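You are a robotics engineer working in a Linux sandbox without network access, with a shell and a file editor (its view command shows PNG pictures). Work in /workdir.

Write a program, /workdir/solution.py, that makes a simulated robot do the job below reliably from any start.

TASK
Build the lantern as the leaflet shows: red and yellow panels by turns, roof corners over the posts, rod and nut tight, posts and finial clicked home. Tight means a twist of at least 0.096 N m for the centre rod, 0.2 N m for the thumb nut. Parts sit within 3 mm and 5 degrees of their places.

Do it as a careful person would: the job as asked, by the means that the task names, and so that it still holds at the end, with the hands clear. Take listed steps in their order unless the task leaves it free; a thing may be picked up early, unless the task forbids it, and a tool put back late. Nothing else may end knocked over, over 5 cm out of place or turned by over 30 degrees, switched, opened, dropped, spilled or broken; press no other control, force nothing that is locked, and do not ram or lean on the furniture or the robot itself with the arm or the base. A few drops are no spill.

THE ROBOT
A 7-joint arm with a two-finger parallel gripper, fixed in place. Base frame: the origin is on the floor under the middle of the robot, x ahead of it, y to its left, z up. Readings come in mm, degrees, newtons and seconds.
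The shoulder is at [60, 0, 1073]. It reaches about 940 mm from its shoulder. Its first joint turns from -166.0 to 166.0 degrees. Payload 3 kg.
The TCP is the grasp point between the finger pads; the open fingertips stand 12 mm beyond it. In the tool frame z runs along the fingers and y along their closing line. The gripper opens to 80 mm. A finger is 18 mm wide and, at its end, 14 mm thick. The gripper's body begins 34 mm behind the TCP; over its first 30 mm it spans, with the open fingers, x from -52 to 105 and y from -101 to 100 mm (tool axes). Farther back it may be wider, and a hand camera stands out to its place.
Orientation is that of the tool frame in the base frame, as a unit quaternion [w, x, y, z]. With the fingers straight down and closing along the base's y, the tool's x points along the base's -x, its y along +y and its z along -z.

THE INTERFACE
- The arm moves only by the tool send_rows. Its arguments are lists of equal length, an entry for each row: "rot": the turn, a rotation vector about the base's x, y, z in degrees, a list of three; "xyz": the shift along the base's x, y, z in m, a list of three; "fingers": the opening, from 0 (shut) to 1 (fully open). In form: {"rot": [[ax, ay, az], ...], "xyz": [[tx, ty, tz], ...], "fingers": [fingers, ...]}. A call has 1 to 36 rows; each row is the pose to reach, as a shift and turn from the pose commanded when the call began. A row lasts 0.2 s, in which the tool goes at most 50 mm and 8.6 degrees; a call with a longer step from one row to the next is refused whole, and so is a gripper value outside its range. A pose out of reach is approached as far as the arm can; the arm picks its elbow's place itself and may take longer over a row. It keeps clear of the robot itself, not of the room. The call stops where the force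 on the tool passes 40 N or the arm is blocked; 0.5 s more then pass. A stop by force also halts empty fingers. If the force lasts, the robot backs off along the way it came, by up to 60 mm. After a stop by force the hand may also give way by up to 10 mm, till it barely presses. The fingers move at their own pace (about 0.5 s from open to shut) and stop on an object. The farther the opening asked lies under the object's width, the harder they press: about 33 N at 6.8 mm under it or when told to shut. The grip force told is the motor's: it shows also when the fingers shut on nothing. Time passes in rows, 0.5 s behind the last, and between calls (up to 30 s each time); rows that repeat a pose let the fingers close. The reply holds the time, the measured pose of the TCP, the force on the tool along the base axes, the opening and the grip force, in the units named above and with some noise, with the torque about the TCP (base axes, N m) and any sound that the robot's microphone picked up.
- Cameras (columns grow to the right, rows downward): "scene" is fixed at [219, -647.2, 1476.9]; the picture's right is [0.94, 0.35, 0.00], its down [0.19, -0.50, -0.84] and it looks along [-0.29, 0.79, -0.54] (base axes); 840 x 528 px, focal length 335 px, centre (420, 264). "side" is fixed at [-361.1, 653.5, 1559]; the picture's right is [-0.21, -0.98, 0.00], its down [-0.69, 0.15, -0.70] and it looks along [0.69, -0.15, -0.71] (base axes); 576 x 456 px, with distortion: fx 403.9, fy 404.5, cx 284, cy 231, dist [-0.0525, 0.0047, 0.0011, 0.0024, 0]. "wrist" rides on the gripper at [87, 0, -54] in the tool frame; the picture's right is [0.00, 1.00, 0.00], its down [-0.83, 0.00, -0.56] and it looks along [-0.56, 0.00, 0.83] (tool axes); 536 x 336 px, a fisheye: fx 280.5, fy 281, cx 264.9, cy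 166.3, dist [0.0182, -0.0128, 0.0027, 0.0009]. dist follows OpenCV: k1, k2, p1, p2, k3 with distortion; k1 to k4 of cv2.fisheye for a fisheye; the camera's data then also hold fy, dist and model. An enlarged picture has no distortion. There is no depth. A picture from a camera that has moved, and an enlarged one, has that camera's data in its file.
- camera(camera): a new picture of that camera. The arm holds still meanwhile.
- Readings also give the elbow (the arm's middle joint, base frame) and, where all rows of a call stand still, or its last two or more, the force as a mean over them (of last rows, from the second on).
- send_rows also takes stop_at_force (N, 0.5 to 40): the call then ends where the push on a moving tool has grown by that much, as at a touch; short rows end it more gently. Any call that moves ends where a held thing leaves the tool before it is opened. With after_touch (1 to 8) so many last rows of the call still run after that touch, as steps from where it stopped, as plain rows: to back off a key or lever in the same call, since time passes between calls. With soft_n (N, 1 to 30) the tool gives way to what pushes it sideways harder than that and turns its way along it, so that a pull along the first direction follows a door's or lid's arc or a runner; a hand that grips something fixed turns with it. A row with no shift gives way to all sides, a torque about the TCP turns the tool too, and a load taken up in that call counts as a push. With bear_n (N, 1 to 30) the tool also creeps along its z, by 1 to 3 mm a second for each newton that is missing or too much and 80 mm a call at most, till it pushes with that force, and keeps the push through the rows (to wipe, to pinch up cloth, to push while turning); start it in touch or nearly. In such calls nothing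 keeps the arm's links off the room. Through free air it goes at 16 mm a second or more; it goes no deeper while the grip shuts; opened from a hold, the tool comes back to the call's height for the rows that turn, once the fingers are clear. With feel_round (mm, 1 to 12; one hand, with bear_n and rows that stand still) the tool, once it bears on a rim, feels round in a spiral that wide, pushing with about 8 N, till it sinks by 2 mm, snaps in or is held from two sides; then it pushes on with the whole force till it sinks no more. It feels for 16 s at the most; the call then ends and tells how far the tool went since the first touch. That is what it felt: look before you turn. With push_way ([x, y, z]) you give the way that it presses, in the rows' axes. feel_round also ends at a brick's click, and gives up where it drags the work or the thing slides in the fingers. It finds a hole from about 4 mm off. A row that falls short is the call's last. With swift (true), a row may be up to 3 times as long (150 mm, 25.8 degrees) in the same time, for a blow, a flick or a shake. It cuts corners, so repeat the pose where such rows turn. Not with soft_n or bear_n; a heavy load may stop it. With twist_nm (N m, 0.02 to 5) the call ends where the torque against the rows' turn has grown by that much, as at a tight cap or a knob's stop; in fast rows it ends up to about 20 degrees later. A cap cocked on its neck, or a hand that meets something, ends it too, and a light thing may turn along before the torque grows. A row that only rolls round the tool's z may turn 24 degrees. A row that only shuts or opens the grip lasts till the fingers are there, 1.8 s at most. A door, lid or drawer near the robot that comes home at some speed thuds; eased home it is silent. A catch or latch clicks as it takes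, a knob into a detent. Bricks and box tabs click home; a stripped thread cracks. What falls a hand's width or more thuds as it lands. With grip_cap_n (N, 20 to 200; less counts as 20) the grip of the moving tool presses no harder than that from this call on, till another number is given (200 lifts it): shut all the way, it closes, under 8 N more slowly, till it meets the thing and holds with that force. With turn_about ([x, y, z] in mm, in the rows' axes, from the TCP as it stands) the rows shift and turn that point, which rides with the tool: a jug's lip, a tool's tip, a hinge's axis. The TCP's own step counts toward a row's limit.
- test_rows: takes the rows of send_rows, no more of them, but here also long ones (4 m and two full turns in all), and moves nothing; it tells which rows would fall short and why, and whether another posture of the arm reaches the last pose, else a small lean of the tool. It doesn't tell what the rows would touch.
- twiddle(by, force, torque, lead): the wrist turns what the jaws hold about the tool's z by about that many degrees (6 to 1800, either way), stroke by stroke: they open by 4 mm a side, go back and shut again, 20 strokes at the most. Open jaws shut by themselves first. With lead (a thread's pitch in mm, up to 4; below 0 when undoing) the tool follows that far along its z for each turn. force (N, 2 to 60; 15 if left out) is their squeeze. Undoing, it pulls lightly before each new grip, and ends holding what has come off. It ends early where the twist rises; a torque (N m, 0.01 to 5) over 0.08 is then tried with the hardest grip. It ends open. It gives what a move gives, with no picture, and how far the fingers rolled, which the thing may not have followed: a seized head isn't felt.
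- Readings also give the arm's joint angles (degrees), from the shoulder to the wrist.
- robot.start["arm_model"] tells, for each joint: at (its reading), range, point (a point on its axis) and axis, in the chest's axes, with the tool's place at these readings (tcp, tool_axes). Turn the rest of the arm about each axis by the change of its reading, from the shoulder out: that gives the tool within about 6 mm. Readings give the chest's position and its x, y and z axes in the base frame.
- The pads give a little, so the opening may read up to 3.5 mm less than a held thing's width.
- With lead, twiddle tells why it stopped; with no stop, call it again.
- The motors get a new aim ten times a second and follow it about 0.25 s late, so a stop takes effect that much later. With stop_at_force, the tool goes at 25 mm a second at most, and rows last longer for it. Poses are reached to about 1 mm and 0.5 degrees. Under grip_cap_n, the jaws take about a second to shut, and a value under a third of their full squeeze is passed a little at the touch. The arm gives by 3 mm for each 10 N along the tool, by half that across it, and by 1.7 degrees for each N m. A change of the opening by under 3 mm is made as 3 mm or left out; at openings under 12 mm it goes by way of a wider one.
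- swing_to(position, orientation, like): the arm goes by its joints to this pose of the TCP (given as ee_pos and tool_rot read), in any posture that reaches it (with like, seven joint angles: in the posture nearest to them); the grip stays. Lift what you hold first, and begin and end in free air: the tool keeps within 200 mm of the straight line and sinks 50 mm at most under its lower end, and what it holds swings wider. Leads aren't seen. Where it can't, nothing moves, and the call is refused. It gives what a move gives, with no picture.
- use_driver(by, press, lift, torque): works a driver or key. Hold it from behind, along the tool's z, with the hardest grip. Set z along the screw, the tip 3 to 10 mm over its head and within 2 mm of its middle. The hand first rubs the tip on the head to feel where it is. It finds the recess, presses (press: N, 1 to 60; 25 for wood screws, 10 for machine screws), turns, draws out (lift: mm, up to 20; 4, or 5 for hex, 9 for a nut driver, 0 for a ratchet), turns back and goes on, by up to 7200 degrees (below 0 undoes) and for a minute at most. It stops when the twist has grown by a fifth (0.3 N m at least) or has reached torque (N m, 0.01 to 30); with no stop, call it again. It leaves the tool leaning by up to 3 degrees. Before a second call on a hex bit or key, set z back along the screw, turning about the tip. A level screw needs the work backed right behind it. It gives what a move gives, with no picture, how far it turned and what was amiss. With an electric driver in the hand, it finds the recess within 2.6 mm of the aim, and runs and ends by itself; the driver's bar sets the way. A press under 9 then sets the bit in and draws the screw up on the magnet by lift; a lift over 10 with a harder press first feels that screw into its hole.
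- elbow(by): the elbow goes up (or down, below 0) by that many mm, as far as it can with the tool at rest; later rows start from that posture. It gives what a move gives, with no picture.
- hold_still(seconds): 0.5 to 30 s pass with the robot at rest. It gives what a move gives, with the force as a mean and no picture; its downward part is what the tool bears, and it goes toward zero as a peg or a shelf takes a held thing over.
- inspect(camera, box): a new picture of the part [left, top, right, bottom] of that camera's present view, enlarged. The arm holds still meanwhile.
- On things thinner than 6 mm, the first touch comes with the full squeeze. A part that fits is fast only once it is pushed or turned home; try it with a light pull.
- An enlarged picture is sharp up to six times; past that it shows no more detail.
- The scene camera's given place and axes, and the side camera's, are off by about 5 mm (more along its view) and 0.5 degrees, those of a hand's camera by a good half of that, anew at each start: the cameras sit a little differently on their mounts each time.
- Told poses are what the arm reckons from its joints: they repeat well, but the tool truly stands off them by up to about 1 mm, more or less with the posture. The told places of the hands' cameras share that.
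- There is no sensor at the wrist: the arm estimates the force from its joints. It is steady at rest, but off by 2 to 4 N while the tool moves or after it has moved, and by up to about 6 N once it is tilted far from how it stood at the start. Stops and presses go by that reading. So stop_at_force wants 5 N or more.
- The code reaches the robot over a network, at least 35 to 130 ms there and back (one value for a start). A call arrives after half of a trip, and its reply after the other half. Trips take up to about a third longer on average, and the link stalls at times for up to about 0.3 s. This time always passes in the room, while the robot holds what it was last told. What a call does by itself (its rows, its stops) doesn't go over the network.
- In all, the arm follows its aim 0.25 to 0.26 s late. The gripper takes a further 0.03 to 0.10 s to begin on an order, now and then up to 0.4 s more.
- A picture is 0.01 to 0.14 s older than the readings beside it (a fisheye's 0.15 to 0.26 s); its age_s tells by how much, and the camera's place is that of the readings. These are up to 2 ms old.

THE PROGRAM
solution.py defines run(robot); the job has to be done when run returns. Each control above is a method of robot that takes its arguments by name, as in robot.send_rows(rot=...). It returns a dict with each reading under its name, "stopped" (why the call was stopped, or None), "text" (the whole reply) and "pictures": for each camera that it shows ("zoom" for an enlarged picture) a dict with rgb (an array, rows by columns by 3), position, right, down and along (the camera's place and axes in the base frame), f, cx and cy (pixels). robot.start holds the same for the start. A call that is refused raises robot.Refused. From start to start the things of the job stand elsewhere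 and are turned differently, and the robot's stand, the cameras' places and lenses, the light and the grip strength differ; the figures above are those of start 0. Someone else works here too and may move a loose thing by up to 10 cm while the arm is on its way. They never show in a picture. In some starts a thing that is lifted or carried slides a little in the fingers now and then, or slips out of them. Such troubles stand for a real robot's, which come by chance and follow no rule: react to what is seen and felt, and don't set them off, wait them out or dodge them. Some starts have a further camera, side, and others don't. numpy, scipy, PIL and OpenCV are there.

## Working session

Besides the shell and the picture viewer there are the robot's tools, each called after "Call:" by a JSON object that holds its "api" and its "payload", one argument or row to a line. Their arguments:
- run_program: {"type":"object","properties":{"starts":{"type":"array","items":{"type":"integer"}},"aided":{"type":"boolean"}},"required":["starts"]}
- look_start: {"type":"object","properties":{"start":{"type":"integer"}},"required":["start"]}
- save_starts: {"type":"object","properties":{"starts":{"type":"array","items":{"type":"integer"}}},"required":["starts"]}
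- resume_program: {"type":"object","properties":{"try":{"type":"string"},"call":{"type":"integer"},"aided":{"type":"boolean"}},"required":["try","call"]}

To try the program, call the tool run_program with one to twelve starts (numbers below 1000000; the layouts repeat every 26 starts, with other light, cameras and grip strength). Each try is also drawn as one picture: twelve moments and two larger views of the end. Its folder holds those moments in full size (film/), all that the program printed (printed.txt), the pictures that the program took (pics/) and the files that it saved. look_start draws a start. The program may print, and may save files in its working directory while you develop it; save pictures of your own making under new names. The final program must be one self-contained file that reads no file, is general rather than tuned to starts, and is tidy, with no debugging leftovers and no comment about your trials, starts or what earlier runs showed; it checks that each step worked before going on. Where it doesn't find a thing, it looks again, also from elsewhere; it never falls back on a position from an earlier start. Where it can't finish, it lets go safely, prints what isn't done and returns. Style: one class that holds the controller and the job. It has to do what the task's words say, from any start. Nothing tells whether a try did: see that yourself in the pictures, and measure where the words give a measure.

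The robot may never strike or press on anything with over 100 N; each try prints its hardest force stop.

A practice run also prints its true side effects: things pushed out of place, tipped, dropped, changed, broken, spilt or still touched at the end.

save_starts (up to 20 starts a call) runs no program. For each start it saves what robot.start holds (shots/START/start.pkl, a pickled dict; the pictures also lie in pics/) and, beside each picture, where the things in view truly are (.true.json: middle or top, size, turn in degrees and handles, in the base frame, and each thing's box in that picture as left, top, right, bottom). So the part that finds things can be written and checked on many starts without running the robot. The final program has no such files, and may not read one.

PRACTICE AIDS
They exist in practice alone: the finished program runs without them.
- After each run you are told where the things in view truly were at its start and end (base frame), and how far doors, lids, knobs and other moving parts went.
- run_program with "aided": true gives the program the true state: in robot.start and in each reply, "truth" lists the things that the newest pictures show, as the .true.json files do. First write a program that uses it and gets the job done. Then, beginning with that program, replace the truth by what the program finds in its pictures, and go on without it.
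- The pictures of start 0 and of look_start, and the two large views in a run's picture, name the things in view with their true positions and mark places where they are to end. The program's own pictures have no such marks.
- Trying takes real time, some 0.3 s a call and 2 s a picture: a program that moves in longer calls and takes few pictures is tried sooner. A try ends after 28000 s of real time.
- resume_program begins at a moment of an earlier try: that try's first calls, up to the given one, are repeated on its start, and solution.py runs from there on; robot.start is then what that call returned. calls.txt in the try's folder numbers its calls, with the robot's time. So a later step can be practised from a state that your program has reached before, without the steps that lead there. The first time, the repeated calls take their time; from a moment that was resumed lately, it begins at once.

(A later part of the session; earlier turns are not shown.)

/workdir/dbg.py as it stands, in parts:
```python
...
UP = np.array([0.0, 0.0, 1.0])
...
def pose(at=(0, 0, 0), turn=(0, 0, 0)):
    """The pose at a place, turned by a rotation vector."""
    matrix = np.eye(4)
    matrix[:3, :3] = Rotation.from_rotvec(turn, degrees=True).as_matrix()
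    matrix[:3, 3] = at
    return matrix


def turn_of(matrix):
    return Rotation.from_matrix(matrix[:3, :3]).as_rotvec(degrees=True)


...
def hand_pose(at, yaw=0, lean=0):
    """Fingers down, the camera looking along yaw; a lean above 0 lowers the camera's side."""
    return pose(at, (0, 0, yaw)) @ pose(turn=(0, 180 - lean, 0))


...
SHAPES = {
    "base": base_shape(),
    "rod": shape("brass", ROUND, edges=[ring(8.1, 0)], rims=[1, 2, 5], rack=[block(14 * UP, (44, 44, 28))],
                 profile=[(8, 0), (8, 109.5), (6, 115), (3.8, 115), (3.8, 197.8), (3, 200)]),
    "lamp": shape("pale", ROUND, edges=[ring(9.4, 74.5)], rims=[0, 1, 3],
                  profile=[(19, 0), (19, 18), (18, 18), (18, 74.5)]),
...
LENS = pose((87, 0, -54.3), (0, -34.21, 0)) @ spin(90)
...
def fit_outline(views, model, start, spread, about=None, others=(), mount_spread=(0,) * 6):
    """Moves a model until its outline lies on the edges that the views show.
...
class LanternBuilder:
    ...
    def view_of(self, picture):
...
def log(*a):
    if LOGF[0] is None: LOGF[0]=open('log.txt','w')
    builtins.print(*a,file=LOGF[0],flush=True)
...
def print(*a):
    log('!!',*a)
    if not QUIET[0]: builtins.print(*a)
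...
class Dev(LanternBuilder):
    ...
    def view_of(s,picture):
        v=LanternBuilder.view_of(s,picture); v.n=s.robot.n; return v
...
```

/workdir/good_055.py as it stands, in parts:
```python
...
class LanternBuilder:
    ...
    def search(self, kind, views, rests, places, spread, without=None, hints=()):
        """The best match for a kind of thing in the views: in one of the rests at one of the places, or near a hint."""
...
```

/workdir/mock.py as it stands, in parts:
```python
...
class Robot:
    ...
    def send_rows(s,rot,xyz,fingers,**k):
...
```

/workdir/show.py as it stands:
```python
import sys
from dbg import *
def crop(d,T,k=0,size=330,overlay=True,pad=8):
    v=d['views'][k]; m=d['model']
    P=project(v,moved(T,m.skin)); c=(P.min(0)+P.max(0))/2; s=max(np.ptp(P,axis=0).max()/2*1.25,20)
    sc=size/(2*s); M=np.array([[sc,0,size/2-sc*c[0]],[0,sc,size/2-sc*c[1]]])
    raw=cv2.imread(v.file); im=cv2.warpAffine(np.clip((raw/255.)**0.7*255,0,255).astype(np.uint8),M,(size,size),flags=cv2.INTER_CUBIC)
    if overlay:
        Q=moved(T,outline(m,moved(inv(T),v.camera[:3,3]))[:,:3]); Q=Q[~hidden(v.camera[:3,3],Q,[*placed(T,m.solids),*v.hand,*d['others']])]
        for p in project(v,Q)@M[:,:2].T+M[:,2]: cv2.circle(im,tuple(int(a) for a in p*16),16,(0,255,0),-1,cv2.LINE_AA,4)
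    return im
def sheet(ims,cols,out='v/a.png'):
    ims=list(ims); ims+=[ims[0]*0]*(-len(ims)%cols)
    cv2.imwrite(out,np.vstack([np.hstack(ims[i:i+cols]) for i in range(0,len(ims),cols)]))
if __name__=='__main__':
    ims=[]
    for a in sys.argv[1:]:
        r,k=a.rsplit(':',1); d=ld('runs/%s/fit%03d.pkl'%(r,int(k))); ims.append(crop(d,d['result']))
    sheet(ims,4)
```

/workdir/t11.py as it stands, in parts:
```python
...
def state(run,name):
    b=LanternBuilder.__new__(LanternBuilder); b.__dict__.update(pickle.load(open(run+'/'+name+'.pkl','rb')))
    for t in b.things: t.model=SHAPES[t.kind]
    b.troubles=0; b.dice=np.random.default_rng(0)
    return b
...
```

Call:
{"api": "run_program", "payload": {
  "starts": [110,112,102,107],
  "aided": true
}}

```text
start 110: the program ran to its end; ended at 1712 s after 707 calls; force stops 0; side effects: none; picture: runs/056_start110/film.png
truly, at the start (base frame, mm): lantern base middle [496.0, 475.0, 763.0], turned 142.0 degrees; red panel middle [640.0, 394.0, 814.0], turned -126.0 degrees; yellow panel middle [761.0, 305.0, 814.0], turned -126.0 degrees; red panel middle [681.0, 364.0, 814.0], turned -126.0 degrees; yellow panel middle [802.0, 275.0, 814.0], turned -126.0 degrees; red panel middle [721.0, 335.0, 814.0], turned -126.0 degrees; yellow panel middle [842.0, 246.0, 814.0], turned -126.0 degrees; tube lamp middle [754.0, 201.0, 785.0], turned -161.0 degrees; spoked top frame middle [604.0, 234.0, 760.0], turned -36.0 degrees; lantern roof middle [253.0, 631.0, 772.0], turned -47.0 degrees; centre rod middle [196.0, 789.0, 848.0], turned 43.0 degrees; thumb nut middle [705.0, 125.0, 754.0], turned -4.0 degrees; roof finial middle [88.0, 667.0, 759.0], turned -88.0 degrees; corner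 post middle [251.0, 854.0, 820.0], turned 43.0 degrees; corner post middle [285.0, 817.0, 820.0], turned 43.0 degrees; corner post middle [319.0, 780.0, 820.0], turned 43.0 degrees
truly, at the end (base frame, mm): lantern base middle [496.0, 475.0, 763.0], turned 142.0 degrees; red panel middle [537.0, 528.0, 822.0], turned -38.0 degrees; yellow panel middle [563.0, 466.0, 822.0], turned -98.0 degrees; red panel middle [521.0, 412.0, 822.0], turned -158.0 degrees; yellow panel middle [470.0, 537.0, 822.0], turned -158.0 degrees; red panel middle [429.0, 485.0, 822.0], turned -98.0 degrees; yellow panel middle [455.0, 421.0, 822.0], turned -38.0 degrees; tube lamp middle [497.0, 474.0, 811.0], turned -180.0 degrees; spoked top frame middle [496.0, 476.0, 896.0], turned 22.0 degrees; lantern roof middle [496.0, 475.0, 925.0], turned -96.0 degrees; centre rod middle [496.0, 475.0, 875.0], turned 137.0 degrees; thumb nut middle [496.0, 475.0, 955.0], turned 93.0 degrees; roof finial middle [496.0, 475.0, 981.0], turned -103.0 degrees; corner post middle [423.0, 446.0, 828.0], turned 7.0 degrees; corner post middle [485.0, 398.0, 828.0], turned 22.0 degrees; corner post middle [434.0, 523.0, 828.0], turned -24.0 degrees
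Trying again, as the roof has turned with the nut.
DONE
step 18 real 2876 s sim 1712.3

start 112: the program ran to its end; ended at 1657 s after 684 calls; force stops 0; side effects: none; picture: runs/056_start112/film.png
truly, at the start (base frame, mm): lantern base middle [493.0, 430.0, 763.0], turned -154.0 degrees; red panel middle [681.0, 366.0, 814.0], turned -137.0 degrees; yellow panel middle [783.0, 255.0, 814.0], turned -137.0 degrees; red panel middle [715.0, 329.0, 814.0], turned -137.0 degrees; yellow panel middle [817.0, 219.0, 814.0], turned -137.0 degrees; red panel middle [749.0, 292.0, 814.0], turned -137.0 degrees; yellow panel middle [851.0, 182.0, 814.0], turned -137.0 degrees; tube lamp middle [783.0, 148.0, 785.0], turned 109.0 degrees; spoked top frame middle [615.0, 217.0, 760.0], turned -47.0 degrees; lantern roof middle [271.0, 574.0, 772.0], turned -45.0 degrees; centre rod middle [207.0, 729.0, 848.0], turned 45.0 degrees; thumb nut middle [666.0, 26.0, 754.0], turned -153.0 degrees; roof finial middle [133.0, 655.0, 764.0], turned 45.0 degrees; corner post middle [259.0, 797.0, 820.0], turned 45.0 degrees; corner post middle [295.0, 762.0, 820.0], turned 45.0 degrees; corner post middle [331.0, 727.0, 820.0], turned 45.0 degrees
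truly, at the end (base frame, mm): lantern base middle [493.0, 429.0, 763.0], turned -154.0 degrees; red panel middle [531.0, 485.0, 822.0], turned -34.0 degrees; yellow panel middle [560.0, 424.0, 822.0], turned -94.0 degrees; red panel middle [522.0, 369.0, 822.0], turned -154.0 degrees; yellow panel middle [463.0, 490.0, 822.0], turned -154.0 degrees; red panel middle [426.0, 434.0, 822.0], turned -94.0 degrees; yellow panel middle [456.0, 373.0, 822.0], turned -34.0 degrees; tube lamp middle [493.0, 430.0, 811.0], turned 150.0 degrees; spoked top frame middle [493.0, 429.0, 896.0], turned 26.0 degrees; lantern roof middle [493.0, 430.0, 925.0], turned -94.0 degrees; centre rod middle [493.0, 429.0, 875.0], turned 124.0 degrees; thumb nut middle [493.0, 429.0, 955.0], turned -22.0 degrees; roof finial middle [493.0, 429.0, 981.0], turned 12.0 degrees; corner post middle [423.0, 396.0, 828.0], turned 10.0 degrees; corner post middle [487.0, 352.0, 828.0], turned 11.0 degrees; corner post middle [429.0, 473.0, 828.0], turned 55.0 degrees
DONE
step 18 real 2549 s sim 1656.7

start 102: the program ran to its end; ended at 2875 s after 1002 calls; force stops 0; side effects: none; picture: runs/056_start102/film.png
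truly, at the start (base frame, mm): lantern base middle [360.0, 441.0, 763.0], turned -153.0 degrees; red panel middle [535.0, 354.0, 814.0], turned -128.0 degrees; yellow panel middle [653.0, 261.0, 814.0], turned -128.0 degrees; red panel middle [574.0, 323.0, 814.0], turned -128.0 degrees; yellow panel middle [692.0, 230.0, 814.0], turned -128.0 degrees; red panel middle [613.0, 292.0, 814.0], turned -128.0 degrees; yellow panel middle [731.0, 199.0, 814.0], turned -128.0 degrees; tube lamp middle [617.0, 143.0, 785.0], turned -113.0 degrees; spoked top frame middle [493.0, 197.0, 760.0], turned -38.0 degrees; lantern roof middle [127.0, 566.0, 772.0], turned -45.0 degrees; centre rod middle [64.0, 721.0, 848.0], turned 45.0 degrees; thumb nut middle [549.0, 73.0, 754.0], turned 47.0 degrees; roof finial middle [-10.0, 647.0, 764.0], turned 45.0 degrees; corner post middle [117.0, 788.0, 820.0], turned 45.0 degrees; corner post middle [152.0, 753.0, 820.0], turned 45.0 degrees; corner post middle [188.0, 718.0, 820.0], turned 45.0 degrees
truly, at the end (base frame, mm): lantern base middle [360.0, 441.0, 763.0], turned -153.0 degrees; red panel middle [397.0, 498.0, 822.0], turned -33.0 degrees; yellow panel middle [428.0, 437.0, 822.0], turned -93.0 degrees; red panel middle [391.0, 381.0, 822.0], turned -153.0 degrees; yellow panel middle [330.0, 501.0, 822.0], turned -153.0 degrees; red panel middle [293.0, 444.0, 822.0], turned -93.0 degrees; yellow panel middle [323.0, 384.0, 822.0], turned -33.0 degrees; tube lamp middle [360.0, 442.0, 811.0], turned -117.0 degrees; spoked top frame middle [360.0, 440.0, 896.0], turned 27.0 degrees; lantern roof middle [360.0, 441.0, 925.0], turned -93.0 degrees; centre rod middle [360.0, 441.0, 875.0], turned 126.0 degrees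; thumb nut middle [360.0, 441.0, 955.0], turned 165.0 degrees; roof finial middle [360.0, 441.0, 981.0], turned -4.0 degrees; corner post middle [291.0, 405.0, 828.0], turned 25.0 degrees; corner post middle [356.0, 363.0, 828.0], turned 9.0 degrees; corner post middle [295.0, 483.0, 828.0], turned 24.0 degrees
Trying again, as the red panel slipped out of the fingers.
Trying again, as the red panel does not stay upright.
Trying again, as the red panel does not stay upright.
Trying again, as the red panel does not stay upright.
Trying again, as the red panel does not stay upright.
DONE
step 18 real 4565 s sim 2874.8

start 107: the program ran to its end; ended at 1716 s after 701 calls; force stops 0; side effects: none; picture: runs/056_start107/film.png
truly, at the start (base frame, mm): lantern base middle [401.0, 460.0, 763.0], turned -156.0 degrees; red panel middle [534.0, 357.0, 814.0], turned -135.0 degrees; yellow panel middle [640.0, 251.0, 814.0], turned -135.0 degrees; red panel middle [569.0, 322.0, 814.0], turned -135.0 degrees; yellow panel middle [675.0, 216.0, 814.0], turned -135.0 degrees; red panel middle [605.0, 286.0, 814.0], turned -135.0 degrees; yellow panel middle [711.0, 180.0, 814.0], turned -135.0 degrees; tube lamp middle [599.0, 81.0, 785.0], turned 66.0 degrees; spoked top frame middle [474.0, 205.0, 760.0], turned -45.0 degrees; lantern roof middle [109.0, 567.0, 772.0], turned -121.0 degrees; centre rod middle [64.0, 721.0, 848.0], turned 45.0 degrees; thumb nut middle [548.0, 53.0, 754.0], turned 45.0 degrees; roof finial middle [-10.0, 647.0, 764.0], turned 45.0 degrees; corner post middle [117.0, 788.0, 820.0], turned 45.0 degrees; corner post middle [152.0, 753.0, 820.0], turned 45.0 degrees; corner post middle [188.0, 718.0, 820.0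], turned 45.0 degrees
truly, at the end (base frame, mm): lantern base middle [404.0, 457.0, 763.0], turned -156.0 degrees; red panel middle [445.0, 511.0, 822.0], turned -37.0 degrees; yellow panel middle [471.0, 449.0, 822.0], turned -97.0 degrees; red panel middle [432.0, 392.0, 822.0], turned -156.0 degrees; yellow panel middle [376.0, 519.0, 822.0], turned -156.0 degrees; red panel middle [337.0, 464.0, 822.0], turned -96.0 degrees; yellow panel middle [364.0, 403.0, 822.0], turned -37.0 degrees; tube lamp middle [404.0, 456.0, 811.0], turned 104.0 degrees; spoked top frame middle [403.0, 457.0, 896.0], turned -37.0 degrees; lantern roof middle [404.0, 457.0, 925.0], turned -156.0 degrees; centre rod middle [404.0, 457.0, 875.0], turned 113.0 degrees; thumb nut middle [404.0, 457.0, 955.0], turned 169.0 degrees; roof finial middle [404.0, 457.0, 981.0], turned -7.0 degrees; corner post middle [332.0, 426.0, 828.0], turned 8.0 degrees; corner post middle [395.0, 379.0, 828.0], turned 6.0 degrees; corner post middle [341.0, 503.0, 828.0], turned 21.0 degrees
Trying again, as the post slipped out of the fingers.
DONE
step 18 real 2943 s sim 1715.9
```

```bash
cd /workdir && ./sm2 056; cat > solution.py <<'E'
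import numpy as np
def run(robot):
    def show(tag,r):
        t=robot.camera(camera='wrist')['truth']; p=np.array(r['ee_pos'])
        P=min((x for x in t if 'post' in x['name']),key=lambda x:np.linalg.norm(np.array(x['centre'])[:2]-p[:2]))
        print(tag,r['ee_pos'],r['ft_force'],r['gripper_width'],r['grip_force'],r.get('stopped'),r.get('heard'),P['centre'],P['tilt'],[(x['centre'],x['yaw']) for x in t if 'base' in x['name']])
    print(robot.start['tool_rot']); show('s',robot.start)
    for d,n,k in ((9.2,5,{}),(8.8,3,{'stop_at_force':12}),(9,4,{}),(3,2,{})):
        z=[d*(i+1)/n for i in range(n)]+[d]
        show(d,robot.send_rows(rot=[[0,0,0]]*len(z),xyz=[[0,0,-a/1000] for a in z],fingers=[0]*len(z),**k))
E
```

```text
056_start102
   11red H SLIP <slipped out of the fingers.> <NUDGE red panel> <NUDGE red panel> <NUDGE red panel> <NUDGE red panel> <NUDGE red panel> <does not stay upright.> <NUDGE red panel> <NUDGE red panel> <NUDGE red panel> <NUDGE red panel> <NUDGE red panel> <does not stay upright.> <NUDGE red panel> <NUDGE red panel> <NUDGE red panel> <NUDGE red panel> <NUDGE red panel> <does not stay upright.> <NUDGE red panel> <NUDGE red panel> 2 1 1 <does not stay upright.> H
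   18fin H <DONE>
056_start107
   8pos H SLIP <slipped out of the fingers.> H
   18fin H <DONE>
056_start110
   17nut H <has turned with the nut.>
   18fin H <DONE>
056_start112
   18fin H <DONE>
```

Call:
{"api": "resume_program", "payload": {
  "try": "055_start110",
  "call": 319,
  "aided": true
}}

```text
start 110: the program ran to its end; ended at 803 s after 9 calls; force stops 0; side effects: nl post0 is still touched; picture: runs/057_start110/film.png
truly, at the start (base frame, mm): lantern base middle [496.0, 475.0, 763.0], turned 142.0 degrees; red panel middle [640.0, 394.0, 814.0], turned -126.0 degrees; yellow panel middle [761.0, 305.0, 814.0], turned -126.0 degrees; red panel middle [681.0, 364.0, 814.0], turned -126.0 degrees; yellow panel middle [802.0, 275.0, 814.0], turned -126.0 degrees; red panel middle [721.0, 335.0, 814.0], turned -126.0 degrees; yellow panel middle [842.0, 246.0, 814.0], turned -126.0 degrees; tube lamp middle [754.0, 201.0, 785.0], turned -161.0 degrees; spoked top frame middle [604.0, 234.0, 760.0], turned -36.0 degrees; lantern roof middle [253.0, 631.0, 772.0], turned -47.0 degrees; centre rod middle [196.0, 789.0, 848.0], turned 43.0 degrees; thumb nut middle [705.0, 125.0, 754.0], turned -4.0 degrees; roof finial middle [88.0, 667.0, 759.0], turned -88.0 degrees; corner post middle [251.0, 854.0, 820.0], turned 43.0 degrees; corner post middle [285.0, 817.0, 820.0], turned 43.0 degrees; corner post middle [319.0, 780.0, 820.0], turned 43.0 degrees
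truly, at the end (base frame, mm): lantern base middle [496.0, 475.0, 763.0], turned 142.0 degrees; red panel middle [640.0, 394.0, 814.0], turned -126.0 degrees; yellow panel middle [761.0, 305.0, 814.0], turned -126.0 degrees; red panel middle [681.0, 364.0, 814.0], turned -126.0 degrees; yellow panel middle [802.0, 275.0, 814.0], turned -126.0 degrees; red panel middle [721.0, 335.0, 814.0], turned -126.0 degrees; yellow panel middle [842.0, 246.0, 814.0], turned -126.0 degrees; tube lamp middle [497.0, 474.0, 811.0], turned 179.0 degrees; spoked top frame middle [604.0, 234.0, 760.0], turned -36.0 degrees; lantern roof middle [253.0, 631.0, 772.0], turned -47.0 degrees; centre rod middle [496.0, 475.0, 874.0], turned 126.0 degrees; thumb nut middle [705.0, 125.0, 754.0], turned -4.0 degrees; roof finial middle [90.0, 666.0, 759.0], turned -42.0 degrees; corner post middle [424.0, 446.0, 846.0], turned 6.0 degrees; corner post middle [486.0, 398.0, 828.0], turned 20.0 degrees; corner post middle [435.0, 523.0, 828.0], turned -9.0 degrees
[0.268, -0.41, 0.863, 0.122]
s [424.5, 448.5, 902.8] [0.6, 0.8, 2.4] 14.8 31.6 None None [423.0, 445.0, 855.0] 4 [([496.0, 475.0, 763.0], 142.0)]
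9.2 [424.1, 448.6, 893.5] [0.7, -0.2, 2.5] 14.8 32.0 None None [423.0, 446.0, 846.0] 4 [([496.0, 475.0, 763.0], 142.0)]
8.8 [424.3, 448.4, 893.5] [0.7, -1.0, 3.5] 14.8 32.4 stopped in row 4: the force on the tool changed by as much as was asked; the commanded pose now lies on the row's line, as far along as the tool got None [423.0, 445.0, 846.0] 4 [([496.0, 475.0, 763.0], 142.0)]
9 [425.3, 448.7, 893.3] [0.4, -1.4, 20.3] 14.8 32.1 None None [423.0, 445.0, 846.0] 4 [([496.0, 475.0, 763.0], 142.0)]
3 [425.6, 449.3, 893.2] [1.0, 0.1, 24.5] 14.8 32.2 None None [424.0, 446.0, 846.0] 5 [([496.0, 475.0, 763.0], 142.0)]
```

```bash
cd /workdir && cp good_055.py solution.py; python3 - <<'E'
import glob,re,collections
H=collections.defaultdict(list); F=collections.defaultdict(list)
for f in sorted(glob.glob('runs/0[45]*/log.txt')):
    kind=None
    for l in open(f):
        if l.startswith('--- step'): kind=l.split()[3]
        m=re.search(r'(?:lows|PRESS) 3\.0>(-?[\d.]+)(.*)',l)
        if m and kind in('post','finial'): H[kind].append(round(float(m.group(1)))); F[kind].append(len(m.group(2).split()))
for k in H: print(k,sorted(collections.Counter(H[k]).items()),sorted(collections.Counter(F[k]).items()))
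E
grep -h "post held" runs/04[2-9]*/log.txt runs/05*/log.txt | python3 -c "
import sys,re,numpy as np
A=[]
for l in sys.stdin:
    m=re.search(r'q=([\d.]+).*d \[(.*?)\|(.*?)\].*foot \[(.*?)\] first ([\d.]+)',l)
    f=np.array(m.group(4).split(),float); t=np.array(m.group(3).split(),float)
    A.append(1)
    if np.abs(f).max()>3.5: print(l.strip()[:190])
print(len(A))" | tail -50; cat t13.py | head -30; grep mount runs/056_start110/log.txt; W=200 ./lg 056_start110 8
```

```text
post [(2, 24), (3, 163), (4, 27)] [(2, 75), (3, 73), (4, 64), (5, 2)]
finial [(2, 1), (3, 16), (4, 7)] [(2, 11), (3, 10), (4, 1), (5, 2)]
fit40 #164 post held q=0.95 seen 0.90 d [-0.5 -0.3 11.5 | 0.1 -0.2 0.0] foot [-1.  -0.6 11.5] first 0.78
fit38 #144 post held q=0.94 seen 0.91 d [0.0 -0.1 13.2 | -0.1 -0.2 0.0] foot [-0.5  0.1 13.2] first 0.70
fit39 #133 post held q=0.91 seen 0.90 d [0.3 0.0 14.1 | -0.2 -2.6 -0.0] foot [-5.3  0.4 14. ] first 0.62
fit69 #263 post held q=0.95 seen 0.96 d [-0.0 -0.0 9.9 | 0.1 0.3 -0.0] foot [ 0.5 -0.1  9.9] first 0.94 true-fit [-168.4  299.5 -250.7] tilt 0/15.4 yaw 45
415
from t11 import *
from show import crop,sheet
run='runs/039_start42'; b=state(run,'step14'); ims=[]
TR={int(l.split()[0]):eval(l.split(' ',1)[1]) for l in open(run+'/truth.txt')}
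for k in (92,94,96):
    d=ld(run+'/fit%03d.pkl'%k); V=d['views']; part=SimpleNamespace(kind=d['kind'],model=d['model'],pose=d['pose'],seat=None)
    b.things=[t for t in b.things if t.seat is not None]; b.held=part; b.tool=V[0].tool; b.way=HANDLING[part.kind]; b.width=4
    if k==92: H=inv(b.tool)@d['pose']
    b.hold=H.copy(); it=iter(V); b.look_at=lambda *a:next(it); t=time.time()
    F=[]; b.fit=lambda *a,**o:(F.append(LanternBuilder.fit(b,*a,**o)),F[-1])[1]
    b.measure_hold(); c=moved(part.pose,part.model.middle)
    T=min((t for t in TR[V[0].n] if 'yellow' in t[0]),key=lambda t:norm(t[1]-c)); print(k,T,c,tilt_of(part.pose))
    F.sort(key=lambda f:-f.support); print([('%.2f'%f.support,(inv(b.tool)@f.pose@inv(H))[2,3].round()) for f in F[:8]])
    ims+=[crop(d,part.pose,0)]
sheet(ims,3)
mount [-0.9 -0.4 0.5 | 0.2 -0.4 0.0]
--- step 8 post at [-78.0 0 16.0 | 0 0 0]
 joints [36, 13, 11, 133, 51, 10, -69]
 plan post H pick [ 7. -37. 10.] 688 tests 1 0.4s
 fit60 #270 post q=0.82 seen 0.70 d [-3.8 1.5 0.3 | -0.3 0.1 0] true-fit [ 0.7 -2.9 0.2] tilt 0/0.3 yaw 43
 picked #274 w 14.8 g 32
 fit61 #277 lantern q=0.95 seen 0.63 d [1.1 -0.6 0 | 0 0 0] true-fit [-0.2 -0.1 -0.4] tilt 0/0.0 yaw 142
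 fit62 #279 post held q=0.84 seen 0.62 d [0.1 0.2 -2.0 | 0 0.9 0] foot [ 1.6 0.2 -3.2] first 0.84 true-fit [-0.7 -1.4 -0.2] tilt 52/53.7 yaw -11
 fit63 #284 lantern q=0.96 seen 0.52 d [-1.2 0.7 0 | 0 0 -0.1] true-fit [ 1. -0.8 -0.5] tilt 0/0.0 yaw 142
 fit64 #286 post held q=0.84 seen 0.61 d [0.1 0.2 0 | 0.1 -0.1 0] foot [-0. 0.1 0.1] first 0.84 true-fit [ 0.5 -1. -1.5] tilt 1/0.2 yaw 7
 put [ 1. -39. 1.] 389
 entered #293 gate 14.5 at [0. 0.] calls 6 11.8>11.9
 #295 send_rows {}: heard: snap
 lows 3.0>3.2 -6.0>0.9 0.9>0.9
 fit65 #299 post q=0.84 seen 0.70 d [-0.1 0.2 0.2 | 0.1 0.2 0] true-fit [ 1.3 -0.8 -0.9] tilt 0/0.2 yaw 7
```

```bash
cd /workdir && cat t11.py | head -12; cat show.py; cat runs/055_start110/pics/350_zoom.json; echo; cat runs/055_start110/pics/349_wrist.json
```

```text
import sys,glob,re
from dbg import *
print=builtins.print
def state(run,name):
    b=LanternBuilder.__new__(LanternBuilder); b.__dict__.update(pickle.load(open(run+'/'+name+'.pkl','rb')))
    for t in b.things: t.model=SHAPES[t.kind]
    b.troubles=0; b.dice=np.random.default_rng(0)
    return b
if __name__=='__main__':
  for run in sorted(glob.glob('runs/038_*')):
    step=0; out=[]
    for l in open(run+'/log.txt'):
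import sys
from dbg import *
def crop(d,T,k=0,size=330,overlay=True,pad=8):
    v=d['views'][k]; m=d['model']
    P=project(v,moved(T,m.skin)); c=(P.min(0)+P.max(0))/2; s=max(np.ptp(P,axis=0).max()/2*1.25,20)
    sc=size/(2*s); M=np.array([[sc,0,size/2-sc*c[0]],[0,sc,size/2-sc*c[1]]])
    raw=cv2.imread(v.file); im=cv2.warpAffine(np.clip((raw/255.)**0.7*255,0,255).astype(np.uint8),M,(size,size),flags=cv2.INTER_CUBIC)
    if overlay:
        Q=moved(T,outline(m,moved(inv(T),v.camera[:3,3]))[:,:3]); Q=Q[~hidden(v.camera[:3,3],Q,[*placed(T,m.solids),*v.hand,*d['others']])]
        for p in project(v,Q)@M[:,:2].T+M[:,2]: cv2.circle(im,tuple(int(a) for a in p*16),16,(0,255,0),-1,cv2.LINE_AA,4)
    return im
def sheet(ims,cols,out='v/a.png'):
    ims=list(ims); ims+=[ims[0]*0]*(-len(ims)%cols)
    cv2.imwrite(out,np.vstack([np.hstack(ims[i:i+cols]) for i in range(0,len(ims),cols)]))
if __name__=='__main__':
    ims=[]
    for a in sys.argv[1:]:
        r,k=a.rsplit(':',1); d=ld('runs/%s/fit%03d.pkl'%(r,int(k))); ims.append(crop(d,d['result']))
    sheet(ims,4)
{"position": [361.1, 366.0, 901.4], "right": [-0.7765, 0.63, -0.0103], "down": [0.1854, 0.244, 0.9518], "along": [0.6022, 0.7372, -0.3063], "f": 714.6, "cx": 252.9, "cy": 500.4, "age_s": 0.208}
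{"position": [361.1, 366.0, 901.4], "right": [-0.7765, 0.63, -0.0102], "down": [0.1855, 0.244, 0.9518], "along": [0.6022, 0.7372, -0.3063], "f": 280.5, "cx": 264.9, "cy": 166.3, "fy": 281.0, "dist": [0.0182, -0.0128, 0.0027, 0.0009], "model": "fisheye", "age_s": 0.225}
```

```bash
cd /workdir && cat > t27.py <<'E'
from t11 import *
from show import crop,sheet
import json
b=state('runs/056_start110','step09'); b.width=14.8
def pic(run,n):
    f=glob.glob(run+'/pics/%03d_*.png'%n)[0]; d=json.load(open(f[:-3]+'json')); d['rgb']=cv2.imread(f)[:,:,::-1]
    b.tool=np.eye(4); v=b.view_of(d); b.tool[:3,3]=np.array(d['position'])-b.tool[:3,:3]@LENS[:3,3]; v=b.view_of(d); v.file=f; return v
if __name__=='__main__':
  ims=[]
  for ns in ((341,342),(349,350)):
    V=[pic('runs/055_start110',n) for n in ns]; H=inv(hand_pose(122*UP,0,38)); m=SHAPES['post']; R=[]
    for slide in (0,7,14):
        for a in (0,-5,5,-10,10):
            f=fit_outline(V,m,b.tool@pose(turn=(0,a,0))@H@pose(-slide*UP),(1.5,.4,3,.3,2,.3),about=b.tool)
            c=inv(b.tool)@f.pose@inv(H); R.append((f.support,turn_of(c)[1],c[:3,3]@H[:3,:3],f))
    R.sort(key=lambda r:-r[0])
    for r in R[:9]: print('%.2f turn %.1f shift %s'%r[:3])
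    print()
    d=dict(views=V,model=m,others=[])
    ims+=[crop(d,R[0][3].pose,0,500),crop(d,R[0][3].pose,0,500,False)]
  sheet(ims,4)
E
python3 t27.py
```

```text
0.87 turn -0.7 shift [-0.93  0.15  2.4 ]
0.86 turn -1.6 shift [-2.44  0.3   2.01]
0.86 turn 0.1 shift [0.42 0.19 2.81]
0.85 turn -2.2 shift [ 0.4   0.43 -2.8 ]
0.81 turn -3.7 shift [-1.91  0.39 -3.65]
0.81 turn -4.5 shift [-3.22  0.59 -4.12]
0.79 turn -2.9 shift [-0.74  0.35 -3.13]
0.76 turn -5.5 shift [-1.68  0.46 -8.22]
0.75 turn -4.6 shift [-2.81  0.45 -4.71]

0.86 turn -4.7 shift [-3.31  0.39 -4.28]
0.84 turn -3.5 shift [ 1.35  0.34 -6.77]
0.83 turn -3.9 shift [-2.1   0.42 -3.89]
0.78 turn -1.6 shift [-2.3   0.3   2.01]
0.77 turn -1.0 shift [0.17 0.35 0.53]
0.75 turn 0.1 shift [0.46 0.38 2.77]
0.69 turn -5.5 shift [  2.59   0.19 -13.03]
0.67 turn -6.4 shift [  2.99   0.23 -15.66]
0.67 turn -7.0 shift [  1.86   0.25 -15.78]
```

View /workdir/v/a.png

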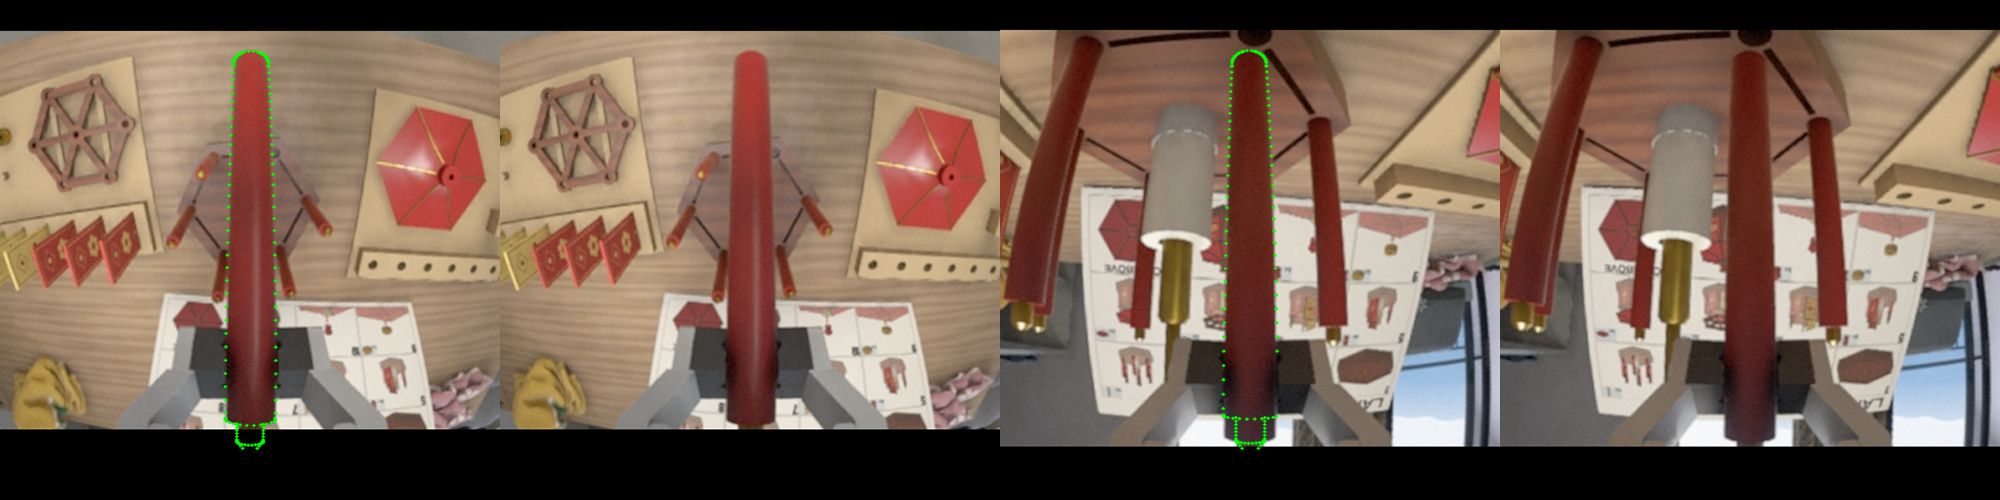

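```bash
cd /workdir && W=150 ./lg 056_start102 11 | grep -v "plan.*NONE\|joints\|search\|NUDGE\|test_rows" | sed 's/settle [0-9]* of[ 0-9.]*//' | cut -c1-170 | head -70
```

```text
--- step 11 red panel at [-58.5 33.8 16.0 | 0 0 -120.0]
 plan red panel H pick [-9. 22. 23.] 635 tests 1 0.1s
 fit76 #359 red panel q=0.92 seen 0.50 d [-0.9 -0.3 -0.1 | -0.4 0.6 0.2] true-fit [-0.4 -0.1 -0.5] tilt 0/0.7 yaw -128
 picked #363 w 4.0 g 38
 #364 send_rows {}: stopped in row 3: the held thing left the tool; the commanded pose is now the measured one
!! Trying again, as the red panel slipped out of the fingers.
 fit85 #384 red panel q=0.91 seen 0.75 d [-3.9 -0.5 -4.0 | -3.2 -5.4 1.4] 
 #391 send_rows {'stop_at_force': 8}: stopped in row 3: the force on the tool changed by as much as was asked; the commanded pose now lies on the row'
 nudged #392 [0. 0. 0.] [-5. 17. 15.]
 fit89 #398 red panel q=0.89 seen 0.76 d [-0.1 0 0 | 0 0.1 -0.1] 
 #405 send_rows {'stop_at_force': 8}: stopped in row 3: the force on the tool changed by as much as was asked; the commanded pose now lies on the row'
 nudged #406 [0. 0. 0.] [-5. 17. 16.]
 fit93 #412 red panel q=0.92 seen 0.76 d [0 0 0.1 | 0.1 0 -0.1] 
 #418 send_rows {'stop_at_force': 8}: stopped in row 3: the force on the tool changed by as much as was asked; the commanded pose now lies on the row'
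 nudged #419 [0. 0. 0.] [-5. 17. 16.]
 fit97 #425 red panel q=0.88 seen 0.76 d [-0.2 0.1 0.1 | 0 0.2 -0.2] 
 #432 send_rows {'stop_at_force': 8}: stopped in row 3: the force on the tool changed by as much as was asked; the commanded pose now lies on the row'
 nudged #433 [0. 0. 0.] [-5. 17. 15.]
 fit101 #439 red panel q=0.91 seen 0.76 d [0 0 0 | 0 0 0] 
 #446 send_rows {'stop_at_force': 8}: stopped in row 3: the force on the tool changed by as much as was asked; the commanded pose now lies on the row'
 nudged #447 [0. 0. 0.] [-5. 17. 15.]
!! Trying again, as the red panel does not stay upright.
 fit105 #455 red panel q=0.82 seen 0.75 d [0 0 0 | 0 0.1 -0.1] 
 #462 send_rows {'stop_at_force': 8}: stopped in row 3: the force on the tool changed by as much as was asked; the commanded pose now lies on the row'
 nudged #463 [0. 0. 0.] [-5. 17. 15.]
 fit109 #469 red panel q=0.87 seen 0.76 d [0 0 0 | 0.1 0.1 -0.1] 
 #476 send_rows {'stop_at_force': 8}: stopped in row 3: the force on the tool changed by as much as was asked; the commanded pose now lies on the row'
 nudged #477 [0. 0. 0.] [-5. 17. 15.]
 fit113 #483 red panel q=0.83 seen 0.75 d [0 0 -0.1 | 0 0.1 0] 
 #490 send_rows {'stop_at_force': 8}: stopped in row 3: the force on the tool changed by as much as was asked; the commanded pose now lies on the row'
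 nudged #491 [0. 0. 0.] [-5. 17. 15.]
 fit117 #497 red panel q=0.89 seen 0.75 d [0 0 0 | 0 0.1 -0.1] 
 #504 send_rows {'stop_at_force': 8}: stopped in row 3: the force on the tool changed by as much as was asked; the commanded pose now lies on the row'
 nudged #505 [0. 0. 0.] [-5. 17. 15.]
 fit121 #511 red panel q=0.85 seen 0.76 d [0 0 0 | 0 0.1 -0.1] 
 #518 send_rows {'stop_at_force': 8}: stopped in row 3: the force on the tool changed by as much as was asked; the commanded pose now lies on the row'
 nudged #519 [0. 0. 0.] [-5. 17. 15.]
!! Trying again, as the red panel does not stay upright.
 fit125 #527 red panel q=0.88 seen 0.68 d [0.6 -0.3 -0.1 | 0 0 -0.1] 
 #534 send_rows {'stop_at_force': 8}: stopped in row 3: the force on the tool changed by as much as was asked; the commanded pose now lies on the row'
 nudged #535 [0. 0. 0.] [-5. 17. 15.]
 fit129 #541 red panel q=0.96 seen 0.76 d [0 0 0 | 0 0.1 0] 
 #548 send_rows {'stop_at_force': 8}: stopped in row 3: the force on the tool changed by as much as was asked; the commanded pose now lies on the row'
 nudged #549 [0. 0. 0.] [-5. 17. 15.]
 fit133 #555 red panel q=0.85 seen 0.76 d [0.2 -0.1 -0.1 | 0 0.1 0] 
 #562 send_rows {'stop_at_force': 8}: stopped in row 3: the force on the tool changed by as much as was asked; the commanded pose now lies on the row'
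 nudged #563 [0. 0. 0.] [-5. 17. 16.]
 fit137 #569 red panel q=0.87 seen 0.75 d [0 0 0 | -0.1 0.1 0] 
 #576 send_rows {'stop_at_force': 8}: stopped in row 3: the force on the tool changed by as much as was asked; the commanded pose now lies on the row'
 nudged #577 [0. 0. 0.] [-5. 17. 15.]
 fit141 #583 red panel q=0.89 seen 0.76 d [0 0 0 | 0 0.1 -0.1] 
 #590 send_rows {'stop_at_force': 8}: stopped in row 3: the force on the tool changed by as much as was asked; the commanded pose now lies on the row'
 nudged #591 [0. 0. 0.] [-5. 17. 16.]
!! Trying again, as the red panel does not stay upright.
 fit145 #599 red panel q=0.91 seen 0.76 d [0 0 0 | 0 0.1 0] 
 #606 send_rows {'stop_at_force': 8}: stopped in row 3: the force on the tool changed by as much as was asked; the commanded pose now lies on the row'
 nudged #607 [0. 0. 0.] [-5. 17. 16.]
 fit149 #613 red panel q=0.84 seen 0.75 d [-0.1 0.1 -0.1 | -0.1 0.1 -0.1] 
 nudged #623 [45. 11. 0.] [-5. 17. 16.]
 fit153 #629 red panel q=0.92 seen 0.67 d [0 0 -0.1 | -0.1 0.1 0] 
 plan red panel 2 pick [-13. -8. -59.] 687 tests 1 0.3s
 fit154 #633 red panel q=0.99 seen 0.36 d [0.6 -0.3 0.4 | 0 0 0] true-fit [-1.4 0.7 -0.4] tilt 90/89.9 yaw -123
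 #636 send_rows {'stop_at_force': 7}: stopped in row 6: the force on the tool changed by as much as was asked; the commanded pose now lies on the row'
 picked #638 w 54.7 g 38
 #644 send_rows {'stop_at_force': 8}: stopped in row 5: the force on the tool changed by as much as was asked; the commanded pose now lies on the row'
 put down #646 [256.4 330.6 742.9 | 49.5 -93.7 -93.7] [ -14. 3. -102.]
 fit158 #655 red panel q=0.92 seen 0.75 d [0 0 0 | 0 0.1 0] 
 plan red panel 1 pick [-24. 9. 69.] 381 tests 4 0.6s
 fit159 #661 red panel q=0.98 seen 0.50 d [0 -0.9 0 | 0 0 0] true-fit [-0.2 -0.4 -0.1] tilt 90/89.9 yaw -124
 #664 send_rows {'stop_at_force': 7}: stopped in row 6: the force on the tool changed by as much as was asked; the commanded pose now lies on the row'
```

```bash
cd /workdir && for r in 056_start110 056_start112 056_start107 048_start75; do W=170 ./lg $r 2 | grep "held\|entered\|lows\|!!"; done; grep -h -B6 "lamp does not come" runs/0[45]*/log.txt | cut -c1-170 | head -40
```

```text
 fit28 #87 lamp held q=0.97 seen 0.53 d [-0.9 0.4 2.1 | -0.1 0.3 0.1] foot [-0.6 0.6 1.8] first 0.97 true-fit [ 0.4 -1. -0.2] tilt 70/70.1 yaw 147
 entered #94 gate 194 at [0. 0.] calls 4 191.3>191.4
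 entered #98 gate 103 at [0. 0.] calls 4 100.3>100.5
 lows 4.0>4.0 -4.5>0.0 0>0.0
 fit28 #101 lamp held q=0.98 seen 0.56 d [0.1 0.1 0.7 | 0 0.4 0] foot [0.4 0.2 0.3] first 0.98 true-fit [-0.3 -0. -1. ] tilt 70/70.3 yaw 131
 entered #107 gate 194 at [0. 0.] calls 3 191.3>191.9
 entered #112 gate 103 at [0. 0.] calls 5 100.3>100.2
 lows 4.0>3.4 -4.5>0.3 0.3>0.3
 fit28 #85 lamp held q=0.99 seen 0.58 d [0.3 0.5 0.1 | 0 0 0] foot [0.3 0.5 0.1] first 0.99 true-fit [1.8 0.8 0.6] tilt 70/70.1 yaw 118
 entered #91 gate 194 at [0. 0.] calls 3 191.3>191.2
 entered #97 gate 103 at [0. 0.] calls 6 100.3>101.4
 lows 4.0>4.7 -4.5>0.1 0.1>0.2
 fit28 #88 lamp held q=0.95 seen 0.52 d [-0.5 0.3 -1.1 | 0.1 0.2 -0.2] foot [-0.4 0. -1.3] first 0.95 true-fit [0.7 0.9 0.3] tilt 70/70.1 yaw -40
 entered #97 gate 194 at [0. 0.] calls 6 191.3>191.5
 entered #103 gate 103 at [0. 0.] calls 6 100.3>100.6
!! Trying again, as the lamp does not come to rest on its seat.
 fit30 #110 lamp held q=0.96 seen 0.55 d [-0.1 0.1 0.1 | 0.1 0.1 -0.1] foot [ 0. -0.1 -0. ] first 0.96 true-fit [0.1 1.2 0.8] tilt 70/70.5 yaw -5
 entered #119 gate 194 at [0. 0.] calls 6 191.3>191.5
 entered #125 gate 103 at [0. 0.] calls 6 100.3>100.1
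 lows 4.0>4.4 -4.5>0.1 0.1>0.3
 fit55 #136 lantern q=1.00 seen 1.00 d [0.0 -0.6 0.6 | 0.0 0.0 0.0]  true-fit [-0.4  1.5  0.1] tilt 0/0.0 yaw 148
 fit56 #137 lamp held q=0.97 seen 0.53 d [-0.3 0.2 0.4 | -0.2 0.4 0.2] foot [-0.   0.5  0. ] first 0.97 true-fit [ 0.2 -0.2  0.5] tilt 70/70.1 yaw -58
 put [ 16. -53.  18.] 458
 entered #145 gate 194 at [0. 0.] calls 6 191.3>190.7
 entered #149 gate 103 at [0. 0.] calls 4 100.3>100.5
   #150 send_rows {'stop_at_force': 12}: out of reach, approached as far as the arm can: row 13 (row 13: joint 6 at its end (1 is at the shoulder); short by 6.0 mm and 0.
!! Trying again, as the lamp does not come to rest on its seat.
 fit57 #153 lantern q=1.00 seen 1.00 d [0.7 0.0 1.0 | 0.0 0.0 0.0]  true-fit [-1.   0.9 -0.3] tilt 0/0.0 yaw 148
 fit58 #154 lamp held q=0.97 seen 0.53 d [-0.1 -0.1 0.1 | 0.1 -0.1 -0.1] foot [-0.2 -0.3  0.2] first 0.97 true-fit [-0.6  0.4 -0.9] tilt 70/70.3 yaw -23
 put [ 16. -53.  18.] 458
 entered #162 gate 194 at [0. 0.] calls 6 191.3>191.0
 entered #165 gate 103 at [0. 0.] calls 3 100.3>100.1
   #166 send_rows {'stop_at_force': 12}: out of reach, approached as far as the arm can: row 13 (row 13: joint 6 at its end (1 is at the shoulder); short by 7.0 mm and 0.
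!! Trying again, as the lamp does not come to rest on its seat.
 fit59 #169 lantern q=1.00 seen 0.95 d [0.6 0.4 0.5 | 0.0 0.0 0.0]  true-fit [-0.9  0.5  0.2] tilt 0/0.0 yaw 148
 fit60 #170 lamp held q=0.95 seen 0.51 d [-0.1 -0.1 0.0 | 0.1 0.0 -0.1] foot [-0.1 -0.2  0. ] first 0.95 true-fit [-0.5 -0.1  0. ] tilt 70/70.0 yaw -93
 put [ 16. -53.  18.] 458
 entered #175 gate 194 at [0. 0.] calls 3 191.3>191.5
 entered #181 gate 103 at [0. 0.] calls 6 100.3>100.4
   #182 send_rows {'stop_at_force': 12}: out of reach, approached as far as the arm can: row 13 (row 13: joint 6 at its end (1 is at the shoulder); short by 5.0 mm and 0.
!! Trying again, as the lamp does not come to rest on its seat.
--
 fit27 #80 lantern q=0.99 seen 0.93 d [-0.4 -0.6 0.9 | 0.0 0.0 -0.0]  
 fit28 #81 lamp held q=0.90 seen 0.60 d [-0.3 -0.4 -1.7 | 0.1 0.3 -0.1] foot [-0.1 -0.5 -1.9] first 0.90 
 put [ 17. -52.  19.] 394
 entered #87 gate 194 at [0. 0.] calls 3 191.3>191.1
 entered #93 gate 103 at [0. 0.] calls 6 100.3>100.9
   #94 send_rows {'stop_at_force': 12}: stopped in row 20: the force on the tool changed by as much as was asked; the commanded pose now lies on the row's line, as far al
!! Trying again, as the lamp does not come to rest on its seat.
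--
 fit27 #82 lantern q=1.00 seen 0.93 d [0.1 -0.5 0.2 | 0.0 0.0 -0.0]  true-fit [ 0.1 -1.1  2.2] tilt 0/0.0 yaw 29
 fit28 #83 lamp held q=1.00 seen 0.58 d [0.1 -0.3 1.5 | 0.0 0.8 0.0] foot [ 0.6 -0.3  0.8] first 1.00 true-fit [0.1 0.5 3.3] tilt 71/70.7 yaw 148
 put [ 19. -53.  19.] 422
 entered #92 gate 194 at [0. 0.] calls 6 191.3>191.2
 entered #96 gate 103 at [0. 0.] calls 4 100.3>101.0
   #97 send_rows {'stop_at_force': 12}: out of reach, approached as far as the arm can: row 1 (row 1: joint 1, 6 at its end (1 is at the shoulder); short by 6.0 mm and 0.
!! Trying again, as the lamp does not come to rest on its seat.
--
 fit27 #87 lantern q=0.99 seen 0.94 d [0.1 0.5 0.1 | 0.0 0.0 -0.1]  true-fit [-0.4 -0.1  0.4] tilt 0/0.0 yaw -29
 fit28 #88 lamp held q=0.95 seen 0.52 d [-0.5 0.3 -1.1 | 0.1 0.2 -0.2] foot [-0.4  0.  -1.3] first 0.95 true-fit [0.7 0.9 0.3] tilt 70/70.1 yaw -40
```

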